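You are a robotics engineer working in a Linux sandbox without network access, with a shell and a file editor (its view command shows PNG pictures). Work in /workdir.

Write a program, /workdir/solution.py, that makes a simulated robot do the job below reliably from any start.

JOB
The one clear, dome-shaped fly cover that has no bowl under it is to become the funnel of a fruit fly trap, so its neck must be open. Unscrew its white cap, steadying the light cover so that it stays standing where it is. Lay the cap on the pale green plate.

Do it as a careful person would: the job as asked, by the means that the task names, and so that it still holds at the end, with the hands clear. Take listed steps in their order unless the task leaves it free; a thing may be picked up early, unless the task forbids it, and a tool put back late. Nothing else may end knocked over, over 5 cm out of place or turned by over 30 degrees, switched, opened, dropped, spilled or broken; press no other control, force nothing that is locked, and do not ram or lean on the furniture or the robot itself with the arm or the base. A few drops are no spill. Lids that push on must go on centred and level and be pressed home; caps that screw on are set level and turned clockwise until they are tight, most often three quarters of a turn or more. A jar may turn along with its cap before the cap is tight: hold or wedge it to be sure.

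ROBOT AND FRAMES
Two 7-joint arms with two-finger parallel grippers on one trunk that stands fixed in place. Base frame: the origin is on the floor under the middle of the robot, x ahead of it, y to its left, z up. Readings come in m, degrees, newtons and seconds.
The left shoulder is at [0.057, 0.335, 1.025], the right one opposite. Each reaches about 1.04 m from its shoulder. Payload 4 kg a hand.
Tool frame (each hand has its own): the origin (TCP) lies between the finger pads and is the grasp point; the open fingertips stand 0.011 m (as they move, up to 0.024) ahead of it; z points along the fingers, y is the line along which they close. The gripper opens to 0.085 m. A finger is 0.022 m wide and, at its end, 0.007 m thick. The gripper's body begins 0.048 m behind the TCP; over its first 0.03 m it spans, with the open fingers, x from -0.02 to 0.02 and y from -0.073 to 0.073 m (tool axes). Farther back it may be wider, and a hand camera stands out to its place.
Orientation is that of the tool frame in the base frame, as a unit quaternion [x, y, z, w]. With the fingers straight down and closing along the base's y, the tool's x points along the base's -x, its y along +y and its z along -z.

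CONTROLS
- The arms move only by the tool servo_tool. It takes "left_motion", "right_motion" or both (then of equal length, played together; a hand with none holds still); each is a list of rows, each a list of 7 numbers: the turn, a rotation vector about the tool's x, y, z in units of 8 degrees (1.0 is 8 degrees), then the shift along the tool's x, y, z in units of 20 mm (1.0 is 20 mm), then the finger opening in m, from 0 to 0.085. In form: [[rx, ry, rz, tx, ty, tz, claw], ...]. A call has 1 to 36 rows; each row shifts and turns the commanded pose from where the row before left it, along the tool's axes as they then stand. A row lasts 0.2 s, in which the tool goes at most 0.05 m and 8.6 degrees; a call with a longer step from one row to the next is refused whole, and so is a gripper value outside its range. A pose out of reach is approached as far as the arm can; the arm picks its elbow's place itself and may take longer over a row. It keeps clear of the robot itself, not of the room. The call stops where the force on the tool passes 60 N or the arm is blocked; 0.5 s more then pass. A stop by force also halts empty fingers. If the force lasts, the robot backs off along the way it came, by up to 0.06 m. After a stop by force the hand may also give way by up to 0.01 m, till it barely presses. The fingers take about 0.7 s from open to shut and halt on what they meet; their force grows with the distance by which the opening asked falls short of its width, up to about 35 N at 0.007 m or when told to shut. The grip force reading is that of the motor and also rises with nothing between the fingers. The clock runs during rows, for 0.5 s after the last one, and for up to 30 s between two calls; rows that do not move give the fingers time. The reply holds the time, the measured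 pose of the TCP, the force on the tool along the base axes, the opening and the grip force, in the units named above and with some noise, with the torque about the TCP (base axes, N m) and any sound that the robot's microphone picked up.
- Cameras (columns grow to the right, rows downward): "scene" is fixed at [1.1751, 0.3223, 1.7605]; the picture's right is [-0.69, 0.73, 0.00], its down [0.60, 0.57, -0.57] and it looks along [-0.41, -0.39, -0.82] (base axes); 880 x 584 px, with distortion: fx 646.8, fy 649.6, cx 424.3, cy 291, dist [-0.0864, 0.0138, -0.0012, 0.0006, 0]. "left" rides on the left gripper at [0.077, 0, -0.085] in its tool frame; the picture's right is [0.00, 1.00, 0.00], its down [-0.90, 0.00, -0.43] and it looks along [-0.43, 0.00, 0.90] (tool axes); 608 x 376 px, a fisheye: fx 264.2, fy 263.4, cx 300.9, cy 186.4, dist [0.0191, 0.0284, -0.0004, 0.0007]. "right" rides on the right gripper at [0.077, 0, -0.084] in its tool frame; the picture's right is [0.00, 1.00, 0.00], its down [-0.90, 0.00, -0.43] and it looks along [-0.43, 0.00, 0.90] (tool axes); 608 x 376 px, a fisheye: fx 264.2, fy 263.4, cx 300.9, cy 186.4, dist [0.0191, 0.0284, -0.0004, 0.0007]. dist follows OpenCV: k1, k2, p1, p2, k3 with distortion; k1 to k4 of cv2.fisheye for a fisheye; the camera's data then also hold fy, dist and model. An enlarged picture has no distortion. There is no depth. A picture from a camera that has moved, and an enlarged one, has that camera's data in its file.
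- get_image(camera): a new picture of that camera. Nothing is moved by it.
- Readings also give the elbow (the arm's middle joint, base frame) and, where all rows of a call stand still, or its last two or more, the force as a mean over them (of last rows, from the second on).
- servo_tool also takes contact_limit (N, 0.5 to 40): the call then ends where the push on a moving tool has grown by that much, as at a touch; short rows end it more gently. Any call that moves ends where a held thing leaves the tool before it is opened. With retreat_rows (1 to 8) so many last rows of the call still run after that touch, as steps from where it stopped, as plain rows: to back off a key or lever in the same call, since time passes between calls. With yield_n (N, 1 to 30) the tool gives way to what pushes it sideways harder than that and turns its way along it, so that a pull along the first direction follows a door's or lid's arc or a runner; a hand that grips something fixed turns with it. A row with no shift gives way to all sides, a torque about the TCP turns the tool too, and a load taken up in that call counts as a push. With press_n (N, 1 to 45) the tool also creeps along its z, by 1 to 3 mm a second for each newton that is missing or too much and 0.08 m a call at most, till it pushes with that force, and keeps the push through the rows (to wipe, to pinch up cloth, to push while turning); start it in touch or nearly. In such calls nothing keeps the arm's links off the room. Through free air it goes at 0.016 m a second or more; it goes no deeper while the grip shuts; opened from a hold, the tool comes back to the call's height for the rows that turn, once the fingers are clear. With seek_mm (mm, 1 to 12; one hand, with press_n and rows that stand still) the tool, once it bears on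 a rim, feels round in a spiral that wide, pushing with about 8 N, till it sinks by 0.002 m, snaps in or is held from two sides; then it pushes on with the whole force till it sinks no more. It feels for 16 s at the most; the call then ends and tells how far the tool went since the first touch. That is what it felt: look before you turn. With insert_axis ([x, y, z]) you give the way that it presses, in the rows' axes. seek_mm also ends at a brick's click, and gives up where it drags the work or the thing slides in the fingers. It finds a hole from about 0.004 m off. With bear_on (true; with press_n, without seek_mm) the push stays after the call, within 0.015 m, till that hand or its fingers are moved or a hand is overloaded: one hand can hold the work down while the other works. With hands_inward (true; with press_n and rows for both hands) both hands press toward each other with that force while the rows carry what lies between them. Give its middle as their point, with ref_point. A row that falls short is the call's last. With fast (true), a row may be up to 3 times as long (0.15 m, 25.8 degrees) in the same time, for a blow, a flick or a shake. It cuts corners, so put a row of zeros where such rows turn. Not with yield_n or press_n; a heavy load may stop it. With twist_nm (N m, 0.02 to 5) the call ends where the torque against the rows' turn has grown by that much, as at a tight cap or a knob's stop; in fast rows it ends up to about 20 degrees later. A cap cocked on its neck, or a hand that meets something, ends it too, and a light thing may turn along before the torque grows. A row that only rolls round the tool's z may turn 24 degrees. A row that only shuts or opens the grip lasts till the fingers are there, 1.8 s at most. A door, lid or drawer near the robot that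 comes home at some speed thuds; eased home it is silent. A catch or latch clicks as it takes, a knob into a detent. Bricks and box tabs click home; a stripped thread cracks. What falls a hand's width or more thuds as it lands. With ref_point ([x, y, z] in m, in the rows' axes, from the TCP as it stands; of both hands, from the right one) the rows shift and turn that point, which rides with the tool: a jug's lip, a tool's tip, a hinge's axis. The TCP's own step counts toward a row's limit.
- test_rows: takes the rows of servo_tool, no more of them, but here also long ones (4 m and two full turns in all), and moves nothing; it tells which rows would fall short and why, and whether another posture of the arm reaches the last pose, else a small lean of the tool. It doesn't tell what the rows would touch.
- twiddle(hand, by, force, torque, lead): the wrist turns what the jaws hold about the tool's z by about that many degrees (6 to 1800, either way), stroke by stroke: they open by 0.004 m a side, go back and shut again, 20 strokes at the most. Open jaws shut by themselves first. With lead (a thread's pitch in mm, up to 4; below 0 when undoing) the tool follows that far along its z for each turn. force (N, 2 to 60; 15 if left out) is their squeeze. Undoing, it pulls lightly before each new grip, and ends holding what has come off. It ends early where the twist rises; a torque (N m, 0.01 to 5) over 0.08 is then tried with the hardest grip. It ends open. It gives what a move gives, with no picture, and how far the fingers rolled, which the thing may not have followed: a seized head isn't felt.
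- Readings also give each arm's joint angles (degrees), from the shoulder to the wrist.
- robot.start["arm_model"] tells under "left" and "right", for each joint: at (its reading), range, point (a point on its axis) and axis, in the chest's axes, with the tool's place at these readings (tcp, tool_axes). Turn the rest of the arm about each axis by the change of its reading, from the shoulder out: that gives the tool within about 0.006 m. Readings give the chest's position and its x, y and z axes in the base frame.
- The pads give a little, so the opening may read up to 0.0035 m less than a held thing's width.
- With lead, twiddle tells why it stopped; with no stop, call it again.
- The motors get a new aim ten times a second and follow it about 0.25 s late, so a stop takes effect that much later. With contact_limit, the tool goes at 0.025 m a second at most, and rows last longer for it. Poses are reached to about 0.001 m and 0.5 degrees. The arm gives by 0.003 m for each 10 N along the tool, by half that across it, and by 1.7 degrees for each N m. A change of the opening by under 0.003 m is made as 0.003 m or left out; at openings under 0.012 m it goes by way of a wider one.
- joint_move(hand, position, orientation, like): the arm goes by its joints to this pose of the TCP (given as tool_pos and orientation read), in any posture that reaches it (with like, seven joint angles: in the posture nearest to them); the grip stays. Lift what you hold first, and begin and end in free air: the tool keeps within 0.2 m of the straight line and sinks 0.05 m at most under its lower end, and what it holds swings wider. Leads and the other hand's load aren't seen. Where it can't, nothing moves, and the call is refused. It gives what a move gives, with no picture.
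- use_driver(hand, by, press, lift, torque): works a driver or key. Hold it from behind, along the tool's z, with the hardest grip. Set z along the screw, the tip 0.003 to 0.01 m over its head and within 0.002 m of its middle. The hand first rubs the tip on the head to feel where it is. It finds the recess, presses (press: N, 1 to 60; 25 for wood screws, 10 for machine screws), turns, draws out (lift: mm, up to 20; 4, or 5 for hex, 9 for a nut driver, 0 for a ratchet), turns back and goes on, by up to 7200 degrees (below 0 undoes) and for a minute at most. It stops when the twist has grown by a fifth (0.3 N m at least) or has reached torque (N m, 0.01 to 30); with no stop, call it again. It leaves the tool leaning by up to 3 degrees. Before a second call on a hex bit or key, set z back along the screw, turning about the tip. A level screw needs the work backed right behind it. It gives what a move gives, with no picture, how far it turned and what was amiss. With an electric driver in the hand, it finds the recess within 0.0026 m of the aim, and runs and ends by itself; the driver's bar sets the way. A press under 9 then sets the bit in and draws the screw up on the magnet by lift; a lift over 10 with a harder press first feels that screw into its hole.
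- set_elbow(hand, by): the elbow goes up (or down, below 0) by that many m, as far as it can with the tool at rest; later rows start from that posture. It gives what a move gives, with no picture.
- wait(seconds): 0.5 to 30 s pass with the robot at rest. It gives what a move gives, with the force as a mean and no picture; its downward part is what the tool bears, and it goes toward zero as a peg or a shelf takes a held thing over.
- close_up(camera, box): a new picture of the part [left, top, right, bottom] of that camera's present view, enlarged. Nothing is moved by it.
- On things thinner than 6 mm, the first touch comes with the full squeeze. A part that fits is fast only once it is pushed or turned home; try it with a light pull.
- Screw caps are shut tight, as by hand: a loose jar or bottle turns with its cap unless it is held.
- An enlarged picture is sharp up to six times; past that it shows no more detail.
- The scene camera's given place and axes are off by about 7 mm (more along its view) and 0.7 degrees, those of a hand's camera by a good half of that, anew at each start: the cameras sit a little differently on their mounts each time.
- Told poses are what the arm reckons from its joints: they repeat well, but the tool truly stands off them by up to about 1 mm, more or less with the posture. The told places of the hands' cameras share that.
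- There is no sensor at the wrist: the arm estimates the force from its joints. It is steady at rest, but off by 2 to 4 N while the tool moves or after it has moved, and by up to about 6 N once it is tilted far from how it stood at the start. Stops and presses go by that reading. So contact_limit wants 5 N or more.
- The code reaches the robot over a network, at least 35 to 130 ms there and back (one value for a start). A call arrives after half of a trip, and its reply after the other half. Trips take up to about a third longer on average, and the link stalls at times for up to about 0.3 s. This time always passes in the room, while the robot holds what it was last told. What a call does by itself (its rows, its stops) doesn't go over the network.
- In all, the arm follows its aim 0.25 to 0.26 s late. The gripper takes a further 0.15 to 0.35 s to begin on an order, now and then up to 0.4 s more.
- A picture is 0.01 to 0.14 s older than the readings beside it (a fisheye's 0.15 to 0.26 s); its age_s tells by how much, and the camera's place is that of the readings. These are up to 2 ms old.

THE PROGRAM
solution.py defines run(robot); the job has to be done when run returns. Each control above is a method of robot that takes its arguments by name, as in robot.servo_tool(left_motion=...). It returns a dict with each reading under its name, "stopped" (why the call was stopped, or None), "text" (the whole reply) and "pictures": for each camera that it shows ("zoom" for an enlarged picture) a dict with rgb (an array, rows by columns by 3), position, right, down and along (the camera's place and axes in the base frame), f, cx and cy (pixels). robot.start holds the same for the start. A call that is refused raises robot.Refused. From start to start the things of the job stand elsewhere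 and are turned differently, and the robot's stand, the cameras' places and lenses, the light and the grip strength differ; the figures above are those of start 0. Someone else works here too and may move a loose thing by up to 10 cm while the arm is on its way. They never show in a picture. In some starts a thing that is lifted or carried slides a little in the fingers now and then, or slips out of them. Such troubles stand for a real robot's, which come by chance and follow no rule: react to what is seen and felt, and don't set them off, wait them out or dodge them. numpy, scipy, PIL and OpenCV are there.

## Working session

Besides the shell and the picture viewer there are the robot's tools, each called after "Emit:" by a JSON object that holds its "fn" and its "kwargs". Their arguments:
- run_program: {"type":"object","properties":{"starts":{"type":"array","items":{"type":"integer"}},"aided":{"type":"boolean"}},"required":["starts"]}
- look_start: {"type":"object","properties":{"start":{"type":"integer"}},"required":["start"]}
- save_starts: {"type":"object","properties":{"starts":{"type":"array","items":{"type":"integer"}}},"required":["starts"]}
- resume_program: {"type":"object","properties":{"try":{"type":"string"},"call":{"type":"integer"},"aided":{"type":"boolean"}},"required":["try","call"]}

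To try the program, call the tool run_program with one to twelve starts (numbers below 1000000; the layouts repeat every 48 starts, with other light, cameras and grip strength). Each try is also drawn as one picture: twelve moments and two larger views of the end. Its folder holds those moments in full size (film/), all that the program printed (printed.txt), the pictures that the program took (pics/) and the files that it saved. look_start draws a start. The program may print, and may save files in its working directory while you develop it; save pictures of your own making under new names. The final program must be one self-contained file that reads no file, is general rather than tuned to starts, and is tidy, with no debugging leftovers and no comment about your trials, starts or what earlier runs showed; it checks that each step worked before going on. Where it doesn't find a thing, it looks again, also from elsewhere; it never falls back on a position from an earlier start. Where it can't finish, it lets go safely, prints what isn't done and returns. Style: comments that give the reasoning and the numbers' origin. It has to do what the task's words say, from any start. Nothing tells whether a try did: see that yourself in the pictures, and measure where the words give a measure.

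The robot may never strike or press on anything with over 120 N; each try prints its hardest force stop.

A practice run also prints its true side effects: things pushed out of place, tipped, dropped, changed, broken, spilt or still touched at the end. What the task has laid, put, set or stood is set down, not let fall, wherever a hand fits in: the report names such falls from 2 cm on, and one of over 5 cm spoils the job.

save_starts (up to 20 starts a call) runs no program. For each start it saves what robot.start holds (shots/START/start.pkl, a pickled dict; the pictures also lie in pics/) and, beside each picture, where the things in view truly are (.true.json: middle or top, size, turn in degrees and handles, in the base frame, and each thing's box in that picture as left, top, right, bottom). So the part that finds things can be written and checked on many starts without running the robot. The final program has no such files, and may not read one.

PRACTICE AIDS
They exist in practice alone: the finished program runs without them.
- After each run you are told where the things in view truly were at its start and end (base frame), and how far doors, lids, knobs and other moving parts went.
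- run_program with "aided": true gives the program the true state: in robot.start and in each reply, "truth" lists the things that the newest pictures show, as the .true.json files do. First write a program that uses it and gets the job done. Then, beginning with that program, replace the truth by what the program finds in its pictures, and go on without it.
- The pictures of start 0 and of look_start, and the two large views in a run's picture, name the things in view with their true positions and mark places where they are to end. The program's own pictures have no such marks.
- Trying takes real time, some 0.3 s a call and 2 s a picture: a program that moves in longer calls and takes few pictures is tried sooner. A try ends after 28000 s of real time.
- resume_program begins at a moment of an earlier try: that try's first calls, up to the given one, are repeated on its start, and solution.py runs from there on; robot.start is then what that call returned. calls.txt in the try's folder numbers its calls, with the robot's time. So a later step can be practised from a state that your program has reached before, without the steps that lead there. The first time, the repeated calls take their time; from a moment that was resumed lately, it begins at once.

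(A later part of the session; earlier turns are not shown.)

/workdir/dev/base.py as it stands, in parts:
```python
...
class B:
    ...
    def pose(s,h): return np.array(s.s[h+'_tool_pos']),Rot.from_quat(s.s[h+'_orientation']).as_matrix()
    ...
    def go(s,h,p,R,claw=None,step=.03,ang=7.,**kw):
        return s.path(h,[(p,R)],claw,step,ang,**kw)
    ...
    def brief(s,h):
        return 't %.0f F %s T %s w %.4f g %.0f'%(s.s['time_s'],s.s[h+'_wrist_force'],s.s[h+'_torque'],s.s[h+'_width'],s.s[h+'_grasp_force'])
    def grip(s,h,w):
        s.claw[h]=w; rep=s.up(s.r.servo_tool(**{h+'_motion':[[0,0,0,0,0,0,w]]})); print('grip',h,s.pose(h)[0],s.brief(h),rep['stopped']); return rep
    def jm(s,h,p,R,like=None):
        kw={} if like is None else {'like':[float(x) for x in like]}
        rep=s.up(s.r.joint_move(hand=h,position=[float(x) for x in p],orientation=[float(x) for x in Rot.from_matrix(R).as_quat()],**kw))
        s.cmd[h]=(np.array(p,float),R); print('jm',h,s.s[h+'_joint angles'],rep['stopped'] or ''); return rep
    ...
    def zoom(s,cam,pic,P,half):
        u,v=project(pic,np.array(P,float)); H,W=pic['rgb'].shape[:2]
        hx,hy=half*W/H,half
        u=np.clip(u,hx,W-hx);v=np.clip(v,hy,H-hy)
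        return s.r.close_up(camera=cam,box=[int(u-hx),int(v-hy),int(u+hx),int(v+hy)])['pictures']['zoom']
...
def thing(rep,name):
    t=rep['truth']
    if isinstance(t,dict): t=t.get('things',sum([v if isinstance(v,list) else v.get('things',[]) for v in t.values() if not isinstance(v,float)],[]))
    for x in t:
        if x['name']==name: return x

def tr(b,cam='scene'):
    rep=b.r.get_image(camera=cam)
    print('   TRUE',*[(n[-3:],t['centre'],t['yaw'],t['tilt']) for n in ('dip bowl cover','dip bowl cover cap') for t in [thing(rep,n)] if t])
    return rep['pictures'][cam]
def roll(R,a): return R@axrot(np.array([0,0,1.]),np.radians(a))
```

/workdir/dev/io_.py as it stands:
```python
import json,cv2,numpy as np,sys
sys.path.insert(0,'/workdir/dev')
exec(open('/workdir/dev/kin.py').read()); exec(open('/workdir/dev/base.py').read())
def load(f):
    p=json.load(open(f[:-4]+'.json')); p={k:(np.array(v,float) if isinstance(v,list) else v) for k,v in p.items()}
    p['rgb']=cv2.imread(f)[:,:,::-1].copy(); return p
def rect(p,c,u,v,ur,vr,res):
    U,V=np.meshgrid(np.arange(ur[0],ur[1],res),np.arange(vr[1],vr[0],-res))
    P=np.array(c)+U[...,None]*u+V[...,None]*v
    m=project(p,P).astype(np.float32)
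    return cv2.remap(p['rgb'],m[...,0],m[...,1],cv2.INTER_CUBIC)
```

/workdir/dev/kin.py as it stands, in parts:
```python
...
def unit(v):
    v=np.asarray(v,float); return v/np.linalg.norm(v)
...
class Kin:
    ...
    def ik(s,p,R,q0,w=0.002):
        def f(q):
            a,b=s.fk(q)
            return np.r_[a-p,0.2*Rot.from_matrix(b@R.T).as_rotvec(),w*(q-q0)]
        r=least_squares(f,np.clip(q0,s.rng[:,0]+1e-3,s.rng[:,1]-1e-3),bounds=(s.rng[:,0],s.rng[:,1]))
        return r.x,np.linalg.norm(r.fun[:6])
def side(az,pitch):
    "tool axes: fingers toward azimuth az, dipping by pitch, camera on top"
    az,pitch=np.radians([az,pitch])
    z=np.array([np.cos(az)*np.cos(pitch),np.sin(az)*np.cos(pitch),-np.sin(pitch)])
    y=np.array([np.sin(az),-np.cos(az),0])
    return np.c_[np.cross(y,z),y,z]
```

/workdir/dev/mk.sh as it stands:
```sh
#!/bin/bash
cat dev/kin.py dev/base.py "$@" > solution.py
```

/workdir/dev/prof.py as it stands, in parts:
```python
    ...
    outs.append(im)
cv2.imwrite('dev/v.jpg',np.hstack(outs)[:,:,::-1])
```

```bash
cd /workdir; cat runs/009*/printed.txt | cut -c1-250 | head -14
```

```text
go l mm [ 0.6 -0.7 -0.3] deg [0.1 0.3 0.1] t 18 F [0.1, -0.4, 2.5] T [0.05, 0.02, -0.08] w 0.0624 g 0 
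go l mm [0.5 0.2 0.1] deg [0.  0.2 0.2] t 18 F [-0.5, 0.3, 2.3] T [-0.14, -0.11, 0.11] w 0.0624 g 0 
grip left [0.6588 0.1006 0.9003] t 20 F [-0.1, 1.3, 2.8] T [-0.16, -0.08, 0.11] w 0.0497 g 40 None
go l mm [-0.2 -0.3  0.3] deg [ 0.1  0.2 -0.9] t 21 F [-1.0, 1.2, 3.4] T [0.0, 0.08, -0.23] w 0.0497 g 40 
     R [0.6901 0.0347 0.876 ] t 21 F [1.8, -2.9, -1.1] T [0.66, -0.17, 0.3] w 0.0068 g 40
go l mm [-0.4 -1.1  0.3] deg [ 0.   0.3 -1.3] t 22 F [-2.6, 1.0, 1.6] T [-0.31, 0.03, -0.51] w 0.0497 g 40 
     R [0.6905 0.0348 0.876 ] t 22 F [3.8, -2.6, -1.1] T [0.65, -0.14, 0.36] w 0.0068 g 40
go l mm [-0.4 -1.1  0.3] deg [ 0.1  0.3 -1. ] t 22 F [-3.4, 0.2, 2.8] T [-0.04, -0.08, -0.49] w 0.0497 g 40 
     R [0.6906 0.0348 0.8759] t 22 F [4.1, -2.5, -1.2] T [0.66, -0.15, 0.37] w 0.0068 g 39
go l mm [-0.3 -1.1  0.3] deg [ 0.1  0.3 -1. ] t 23 F [-3.5, 1.4, 3.1] T [-0.22, -0.02, -0.44] w 0.0497 g 40 
     R [0.6906 0.0348 0.8759] t 23 F [4.1, -2.5, -1.1] T [0.65, -0.15, 0.36] w 0.0068 g 39
go l mm [-0.3 -1.1  0.3] deg [ 0.1  0.3 -0.8] t 24 F [-1.7, -0.3, 2.9] T [0.08, 0.21, -0.53] w 0.0497 g 40 
     R [0.6906 0.0348 0.8759] t 24 F [4.0, -2.5, -1.2] T [0.65, -0.15, 0.34] w 0.0068 g 40
go l mm [-0.3 -1.1  0.4] deg [ 0.1  0.3 -1.1] t 25 F [-2.4, 2.3, 3.2] T [-0.16, 0.06, -0.27] w 0.0497 g 40 
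```

```bash
cd /workdir; cat runs/009*/calls.txt | tail -14
cat > dev/e5.py <<'E'
def run(robot):
    b=B(robot); b.claw['right']=0
    p,R=b.pose('left'); az=np.degrees(np.arctan2(R[1,0],R[0,0])); print(p,az)
    c=np.array([.6575,.0995,.902])
    for k in range(8):
        b.go('left',c,side(170,90),.062)
        b.grip('left',.03)
        b.go('left',c+[0,0,.0003],side(200,90))
        b.go('left',c+[0,0,.003],side(200,90));print('     R',b.pose('right')[0],b.brief('right'))
        pic=tr(b,'left')
        b.go('left',c+[0,0,.006],side(200,90));print('     R',b.pose('right')[0],b.brief('right'))
        rep=robot.get_image(camera='left'); t=thing(rep,'dip bowl cover cap'); u=thing(rep,'dip bowl cover'); print(t['centre'],u['centre'],u['tilt'])
        if t['centre'][2]-u['centre'][2]>.075: break
        b.go('left',c,side(200,90))
        b.grip('left',.062)
    b.go('left',c+[0,0,.04],side(200,90))
    pic=tr(b,'left'); pic=tr(b,'right'); b.zoom('right',pic,c,60)
E
dev/mk.sh dev/e5.py
```

```text
18 28.6 s servo_tool
19 28.9 s get_image
20 36.6 s twiddle
21 36.7 s get_image
22 44.6 s twiddle
23 44.7 s get_image
24 52.8 s twiddle
25 52.9 s get_image
26 76.1 s twiddle
27 76.2 s get_image
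28 91.8 s twiddle
29 91.9 s get_image
30 115.4 s twiddle
31 115.5 s get_image
```

Emit:
{"fn": "resume_program", "kwargs": {"try": "009_start38", "call": 22, "aided": true}}

```text
start 38: the program ran to its end; ended at 64 s after 20 calls; force stops 0; side effects: cover dip/cap is still touched; cover dip is still touched; picture: runs/010_start38/film.png
truly, at the start (base frame, m): dip bowl cover middle [0.658, 0.1, 0.823], turned -41.0 degrees; green side plate middle [1.023, -0.258, 0.761], turned -143.0 degrees; dip bowl cover cap middle [0.658, 0.1, 0.892], turned -41.0 degrees
truly, at the end (base frame, m): dip bowl cover middle [0.656, 0.099, 0.824], turned -40.0 degrees; green side plate middle [1.023, -0.258, 0.761], turned -143.0 degrees; dip bowl cover cap middle [0.656, 0.098, 0.902], turned -127.0 degrees; dish rag middle [0.851, 0.377, 0.753], its own corners [[0.707, 0.382, 0.754], [0.94, 0.265, 0.754], [0.992, 0.369, 0.755], [0.763, 0.487, 0.753]], 99% lying open; rice crumb middle [1.088, -0.017, 0.753], turned 165.0 degrees
.8] deg [-0.2  0.2  0. ] t 49 F [-0.7, -0.2, 0.4] T [0.06, -0.16, 0.05] w 0.0624 g 0 
grip left [0.6585 0.0997 0.9023] t 50 F [-0.9, -0.3, 0.8] T [0.0, -0.19, -0.03] w 0.0497 g 40 None
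   NOTE ['left hand out of reach, approached as far as the arm can: row 3 (row 3: joint 7 at its end (1 is at the shoulder); short by 0.001 m and 3.0 degrees)']
go l mm [0.  0.  0.5] deg [ -0.    0.2 -15.2] t 52 F [0.4, 0.6, 1.2] T [0.21, 0.06, 0.06] w 0.0497 g 39 
go l mm [-0.1 -0.1 -2. ] deg [  0.1   0.4 -15.2] t 53 F [1.2, -0.5, -2.1] T [0.2, 0.05, 0.08] w 0.0497 g 40 
     R [0.689  0.0358 0.8761] t 53 F [1.3, -1.5, 0.2] T [0.64, -0.1, 0.43] w 0.0068 g 40
   TRUE ('ver', [0.656, 0.1, 0.824], -40.0, 0) ('cap', [0.656, 0.099, 0.895], -157.0, 0)
go l mm [-0.1 -0.2 -2.6] deg [  0.4   0.4 -15.5] t 54 F [2.1, 1.8, -6.1] T [0.16, 0.09, -0.04] w 0.0497 g 40 
     R [0.689  0.0357 0.8778] t 54 F [0.1, -2.1, 1.8] T [0.75, -0.07, 0.34] w 0.0068 g 40
[0.656, 0.099, 0.897] [0.656, 0.1, 0.826] 1
go l mm [-0.1  0.2  1. ] deg [  0.1   0.2 -15.5] t 55 F [1.4, 2.1, -0.8] T [0.02, 0.21, 0.01] w 0.0497 g 40 
grip left [0.6577 0.0988 0.902 ] t 56 F [0.4, 1.1, 2.1] T [-0.18, 0.03, 0.05] w 0.0624 g 0 None
go l mm [-0.3 -0.2  0.2] deg [ -0.3   0.1 -15.5] t 58 F [-0.1, 0.2, 1.5] T [-0.08, -0.07, -0.1] w 0.0624 g 0 
grip left [0.6574 0.0992 0.9028] t 60 F [0.3, 0.9, 2.7] T [-0.04, 0.01, -0.12] w 0.0491 g 40 None
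go l mm [-0.2 -0.5  0.8] deg [  0.   -0.2 -15.8] t 61 F [-0.8, 1.2, 3.0] T [-0.11, -0.08, -0.05] w 0.0491 g 40 
go l mm [-0.5 -0.3 -0.1] deg [  0.   -0.  -15.8] t 62 F [0.6, 0.0, -0.1] T [0.06, 0.08, -0.13] w 0.0491 g 40 
     R [0.6892 0.0357 0.8762] t 62 F [2.3, -1.0, -0.8] T [0.74, -0.16, 0.34] w 0.0068 g 39
   TRUE ('ver', [0.656, 0.1, 0.824], -40.0, 0) ('cap', [0.657, 0.099, 0.897], -127.0, 1)
go l mm [-0.4  0.2  0.4] deg [  0.   -0.  -15.3] t 63 F [1.0, -0.8, -0.6] T [0.12, 0.07, -0.16] w 0.0491 g 40 
     R [0.6892 0.0357 0.8762] t 63 F [2.3, -1.0, -0.9] T [0.74, -0.16, 0.36] w 0.0068 g 39
[0.657, 0.099, 0.901] [0.657, 0.1, 0.824] 0
   NOTE ['left hand out of reach, approached as far as the arm can: row 1 (row 1: joint 7 at its end (1 is at the shoulder); short by 0.015 m and 0.0 degrees)']
go l mm [ -0.8  -1.2 -31.8] deg [  0.   -0.1 -15.8] t 64 F [0.8, 1.9, -1.5] T [-0.11, 0.03, -0.13] w 0.0491 g 40 
   TRUE ('ver', [0.656, 0.099, 0.824], -40.0, 1) ('cap', [0.656, 0.098, 0.902], -127.0, 1)
   TRUE ('ver', [0.656, 0.099, 0.824], -40.0, 1) ('cap', [0.656, 0.098, 0.902], -127.0, 1)
```

```bash
cd /workdir; cat runs/010*/printed.txt | cut -c1-250 | head -24
```

```text
[0.6579 0.0997 0.9022] 39.98570020862365
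go l mm [0.7 0.1 0.8] deg [-0.2  0.2  0. ] t 49 F [-0.7, -0.2, 0.4] T [0.06, -0.16, 0.05] w 0.0624 g 0 
grip left [0.6585 0.0997 0.9023] t 50 F [-0.9, -0.3, 0.8] T [0.0, -0.19, -0.03] w 0.0497 g 40 None
   NOTE ['left hand out of reach, approached as far as the arm can: row 3 (row 3: joint 7 at its end (1 is at the shoulder); short by 0.001 m and 3.0 degrees)']
go l mm [0.  0.  0.5] deg [ -0.    0.2 -15.2] t 52 F [0.4, 0.6, 1.2] T [0.21, 0.06, 0.06] w 0.0497 g 39 
go l mm [-0.1 -0.1 -2. ] deg [  0.1   0.4 -15.2] t 53 F [1.2, -0.5, -2.1] T [0.2, 0.05, 0.08] w 0.0497 g 40 
     R [0.689  0.0358 0.8761] t 53 F [1.3, -1.5, 0.2] T [0.64, -0.1, 0.43] w 0.0068 g 40
   TRUE ('ver', [0.656, 0.1, 0.824], -40.0, 0) ('cap', [0.656, 0.099, 0.895], -157.0, 0)
go l mm [-0.1 -0.2 -2.6] deg [  0.4   0.4 -15.5] t 54 F [2.1, 1.8, -6.1] T [0.16, 0.09, -0.04] w 0.0497 g 40 
     R [0.689  0.0357 0.8778] t 54 F [0.1, -2.1, 1.8] T [0.75, -0.07, 0.34] w 0.0068 g 40
[0.656, 0.099, 0.897] [0.656, 0.1, 0.826] 1
go l mm [-0.1  0.2  1. ] deg [  0.1   0.2 -15.5] t 55 F [1.4, 2.1, -0.8] T [0.02, 0.21, 0.01] w 0.0497 g 40 
grip left [0.6577 0.0988 0.902 ] t 56 F [0.4, 1.1, 2.1] T [-0.18, 0.03, 0.05] w 0.0624 g 0 None
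go l mm [-0.3 -0.2  0.2] deg [ -0.3   0.1 -15.5] t 58 F [-0.1, 0.2, 1.5] T [-0.08, -0.07, -0.1] w 0.0624 g 0 
grip left [0.6574 0.0992 0.9028] t 60 F [0.3, 0.9, 2.7] T [-0.04, 0.01, -0.12] w 0.0491 g 40 None
go l mm [-0.2 -0.5  0.8] deg [  0.   -0.2 -15.8] t 61 F [-0.8, 1.2, 3.0] T [-0.11, -0.08, -0.05] w 0.0491 g 40 
go l mm [-0.5 -0.3 -0.1] deg [  0.   -0.  -15.8] t 62 F [0.6, 0.0, -0.1] T [0.06, 0.08, -0.13] w 0.0491 g 40 
     R [0.6892 0.0357 0.8762] t 62 F [2.3, -1.0, -0.8] T [0.74, -0.16, 0.34] w 0.0068 g 39
   TRUE ('ver', [0.656, 0.1, 0.824], -40.0, 0) ('cap', [0.657, 0.099, 0.897], -127.0, 1)
go l mm [-0.4  0.2  0.4] deg [  0.   -0.  -15.3] t 63 F [1.0, -0.8, -0.6] T [0.12, 0.07, -0.16] w 0.0491 g 40 
     R [0.6892 0.0357 0.8762] t 63 F [2.3, -1.0, -0.9] T [0.74, -0.16, 0.36] w 0.0068 g 39
[0.657, 0.099, 0.901] [0.657, 0.1, 0.824] 0
   NOTE ['left hand out of reach, approached as far as the arm can: row 1 (row 1: joint 7 at its end (1 is at the shoulder); short by 0.015 m and 0.0 degrees)']
go l mm [ -0.8  -1.2 -31.8] deg [  0.   -0.1 -15.8] t 64 F [0.8, 1.9, -1.5] T [-0.11, 0.03, -0.13] w 0.0491 g 40 
```

```bash
cd /workdir; cat > dev/e6.py <<'E'
def run(robot):
    b=B(robot); sc=robot.start['pictures']['scene']
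    p=np.array([.72,.18,1.05]); v=unit(sc['position']-(p-[.07,0,0]))
    z=unit(np.cross(v,np.cross([1,0,-.3],v)))
    R=np.c_[v,np.cross(z,v),z]
    q,e=b.kin['left'].ik(p,R,np.radians([20,30,0,90,0,-20,0]))
    b.jm('left',p,R,np.degrees(q)); out=[]
    for RR,w in ((R,.062),(R,.007),(roll(R,90),.007)):
        b.go('left',p,RR,w); b.grip('left',w)
        zz=b.zoom('scene',sc,p-z*.07,125); out.append((zz,b.pose('left')))
    pickle.dump(out,open('hand.pkl','wb'))
E
dev/mk.sh dev/e6.py
```

```text
(no output)
```

Emit:
{"fn": "run_program", "kwargs": {"starts": [27], "aided": true}}

```text
start 27: the program ran to its end; ended at 18 s after 10 calls; force stops 0; side effects: none; picture: runs/011_start27/film.png
truly, at the start (base frame, m): dip bowl cover middle [0.687, 0.034, 0.823], turned 96.0 degrees; green side plate middle [0.921, -0.167, 0.761], turned 25.0 degrees; dip bowl cover cap middle [0.687, 0.034, 0.892], turned 96.0 degrees
truly, at the end (base frame, m): dip bowl cover middle [0.687, 0.034, 0.823], turned 96.0 degrees; green side plate middle [0.921, -0.167, 0.761], turned 25.0 degrees; dip bowl cover cap middle [0.687, 0.034, 0.892], turned 96.0 degrees; dish rag middle [0.816, 0.342, 0.753], its own corners [[0.671, 0.346, 0.754], [0.905, 0.23, 0.754], [0.957, 0.334, 0.755], [0.728, 0.451, 0.753]], 99% lying open; flower mug middle [1.004, 0.317, 0.798], turned 118.0 degrees; empty sachet middle [0.902, 0.422, 0.756], its own corners [[0.868, 0.402, 0.75], [0.93, 0.394, 0.751], [0.934, 0.442, 0.75], [0.874, 0.449, 0.75]], 100% lying open
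jm left [57.9, 33.7, 50.5, 96.0, 11.8, 13.5, -15.2] 
go l mm [-0.2 -0.4  0.1] deg [ 0.2 -0.2 -0. ] t 10 F [-1.3, 1.1, -1.1] T [0.0, -0.23, -0.17] w 0.0623 g 0 
grip left [0.7198 0.1797 1.0502] t 11 F [-1.3, 1.1, -1.1] T [0.01, -0.22, -0.17] w 0.0623 g 0 None
go l mm [-0.2 -0.4  0.2] deg [ 0.2 -0.2 -0. ] t 13 F [-1.3, 1.1, -1.1] T [0.01, -0.22, -0.16] w 0.0061 g 0 
grip left [0.7197 0.1796 1.0502] t 14 F [-1.3, 1.0, -1.1] T [0.0, -0.23, -0.17] w 0.0061 g 0 None
go l mm [ 0.1 -0.4  0.1] deg [-0.   0.  -0.1] t 17 F [-1.0, -0.5, 0.7] T [0.3, 0.08, -0.15] w 0.0061 g 0 
grip left [0.72   0.1796 1.0497] t 18 F [-1.0, -0.4, 0.8] T [0.28, 0.09, -0.16] w 0.0061 g 0 None
```

```bash
cd /workdir; cat > dev/hand.py <<'E'
from io_ import *
import glob
out=pickle.load(open(glob.glob('runs/011*/hand.pkl')[0],'rb')); ims=[]
for i,(z,(p,R)) in enumerate(out):
    v=R[:,1] if i<2 else R[:,0]
    res=2e-4*1.25; ur=(-.22,.04); vr=(-.08,.08) if i<2 else (-.08,.11)
    if i<2: vr=(-.08,.0) if i==0 else (-.08,.08)
    im=rect(z,p,R[:,2],v,ur,vr,res); im=(255*(im/255)**.45).astype(np.uint8).copy()
    for y in np.arange(-.08,vr[1],.01):
        Y=int((vr[1]-y)/res); cv2.putText(im,'%.0f'%(y*1e3),(0,Y),0,.35,(255,255,0))
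        for x in np.arange(-.22,.04,.01):
            cv2.circle(im,(int((x-ur[0])/res),Y),2 if abs(x)<1e-6 or abs(y)<1e-6 else 1,(255,0,0),-1)
            if y==-.08: cv2.putText(im,'%.0f'%(x*1e3),(int((x-ur[0])/res)-12,Y-6),0,.35,(255,255,0))
    ims.append(im)
cv2.imwrite('dev/v.jpg',np.vstack(ims)[:,:,::-1])
E
python3 dev/hand.py
```

```text
(no output)
```

View /workdir/dev/v.jpg

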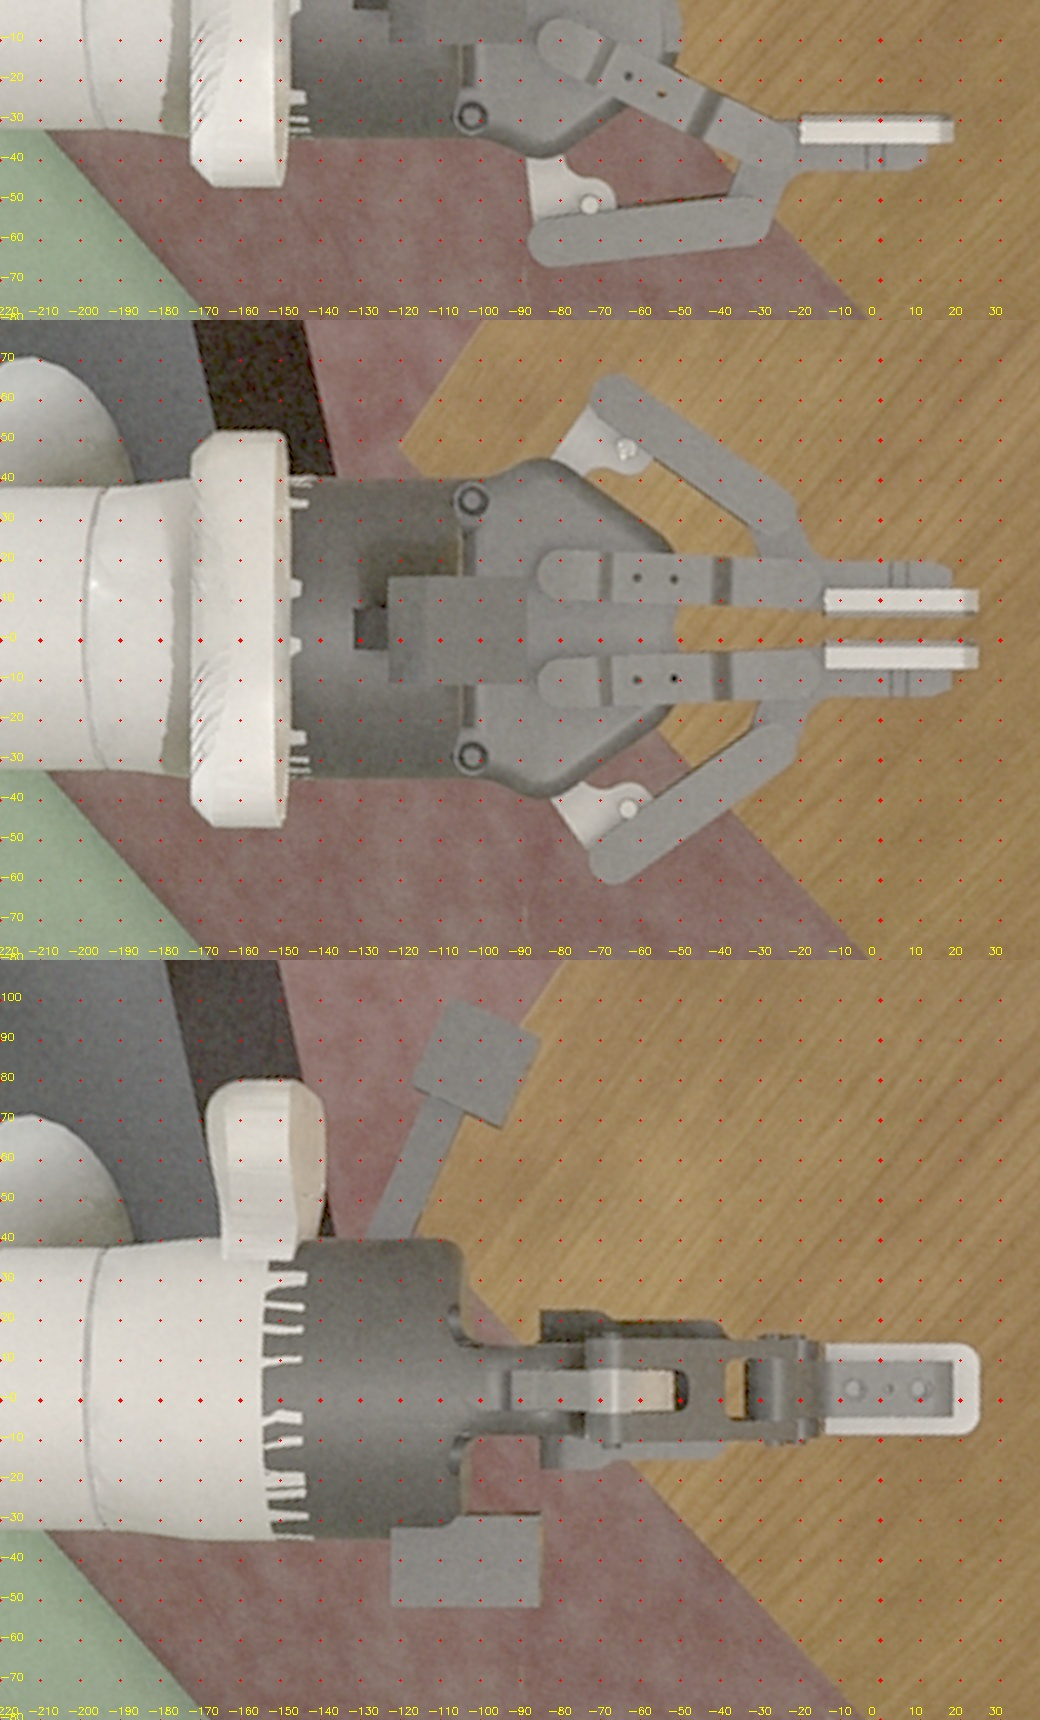

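```bash
cd /workdir; cat > dev/prof2.py <<'E'
from io_ import *
def grid(im,ur,vr,res):
    im=(255*(im/255)**.7).astype(np.uint8).copy()
    for y in np.arange(np.ceil(vr[0]*100)/100,vr[1],.01):
        Y=int((vr[1]-y)/res); cv2.putText(im,'%.0f'%(y*1e3),(0,Y),0,.35,(255,255,0))
        for x in np.arange(np.ceil(ur[0]*100)/100,ur[1],.01):
            cv2.circle(im,(int((x-ur[0])/res),Y),2 if abs(x)<1e-6 or abs(y)<1e-6 else 1,(255,0,0),-1)
    return im
outs=[]
for f,c,yaw in (('runs/005_start34/pics/012_zoom.png',[.788,.071],-74),('runs/004_start0/pics/011_zoom.png',[.936,.078],-148)):
    p=load(f); a=np.radians(yaw); u=np.array([np.cos(a),np.sin(a),0.135]); v=np.array([-np.sin(a),np.cos(a),0])
    ur,vr,res=(-.035,.085),(-.05,.05),2e-4
    outs.append(grid(rect(p,[*c,.8665],u,v,ur,vr,res),ur,vr,res)[:500,:600])
a=cv2.resize(load('runs/005_start34/pics/019_zoom.png')['rgb'],(600,600))[100:500]; b=cv2.resize(load('runs/005_start34/pics/021_zoom.png')['rgb'],(600,400))
cv2.imwrite('dev/v.jpg',np.vstack([np.hstack(outs),np.hstack([a,b])])[:,:,::-1])
E
python3 dev/prof2.py
```

```text
(no output)
```

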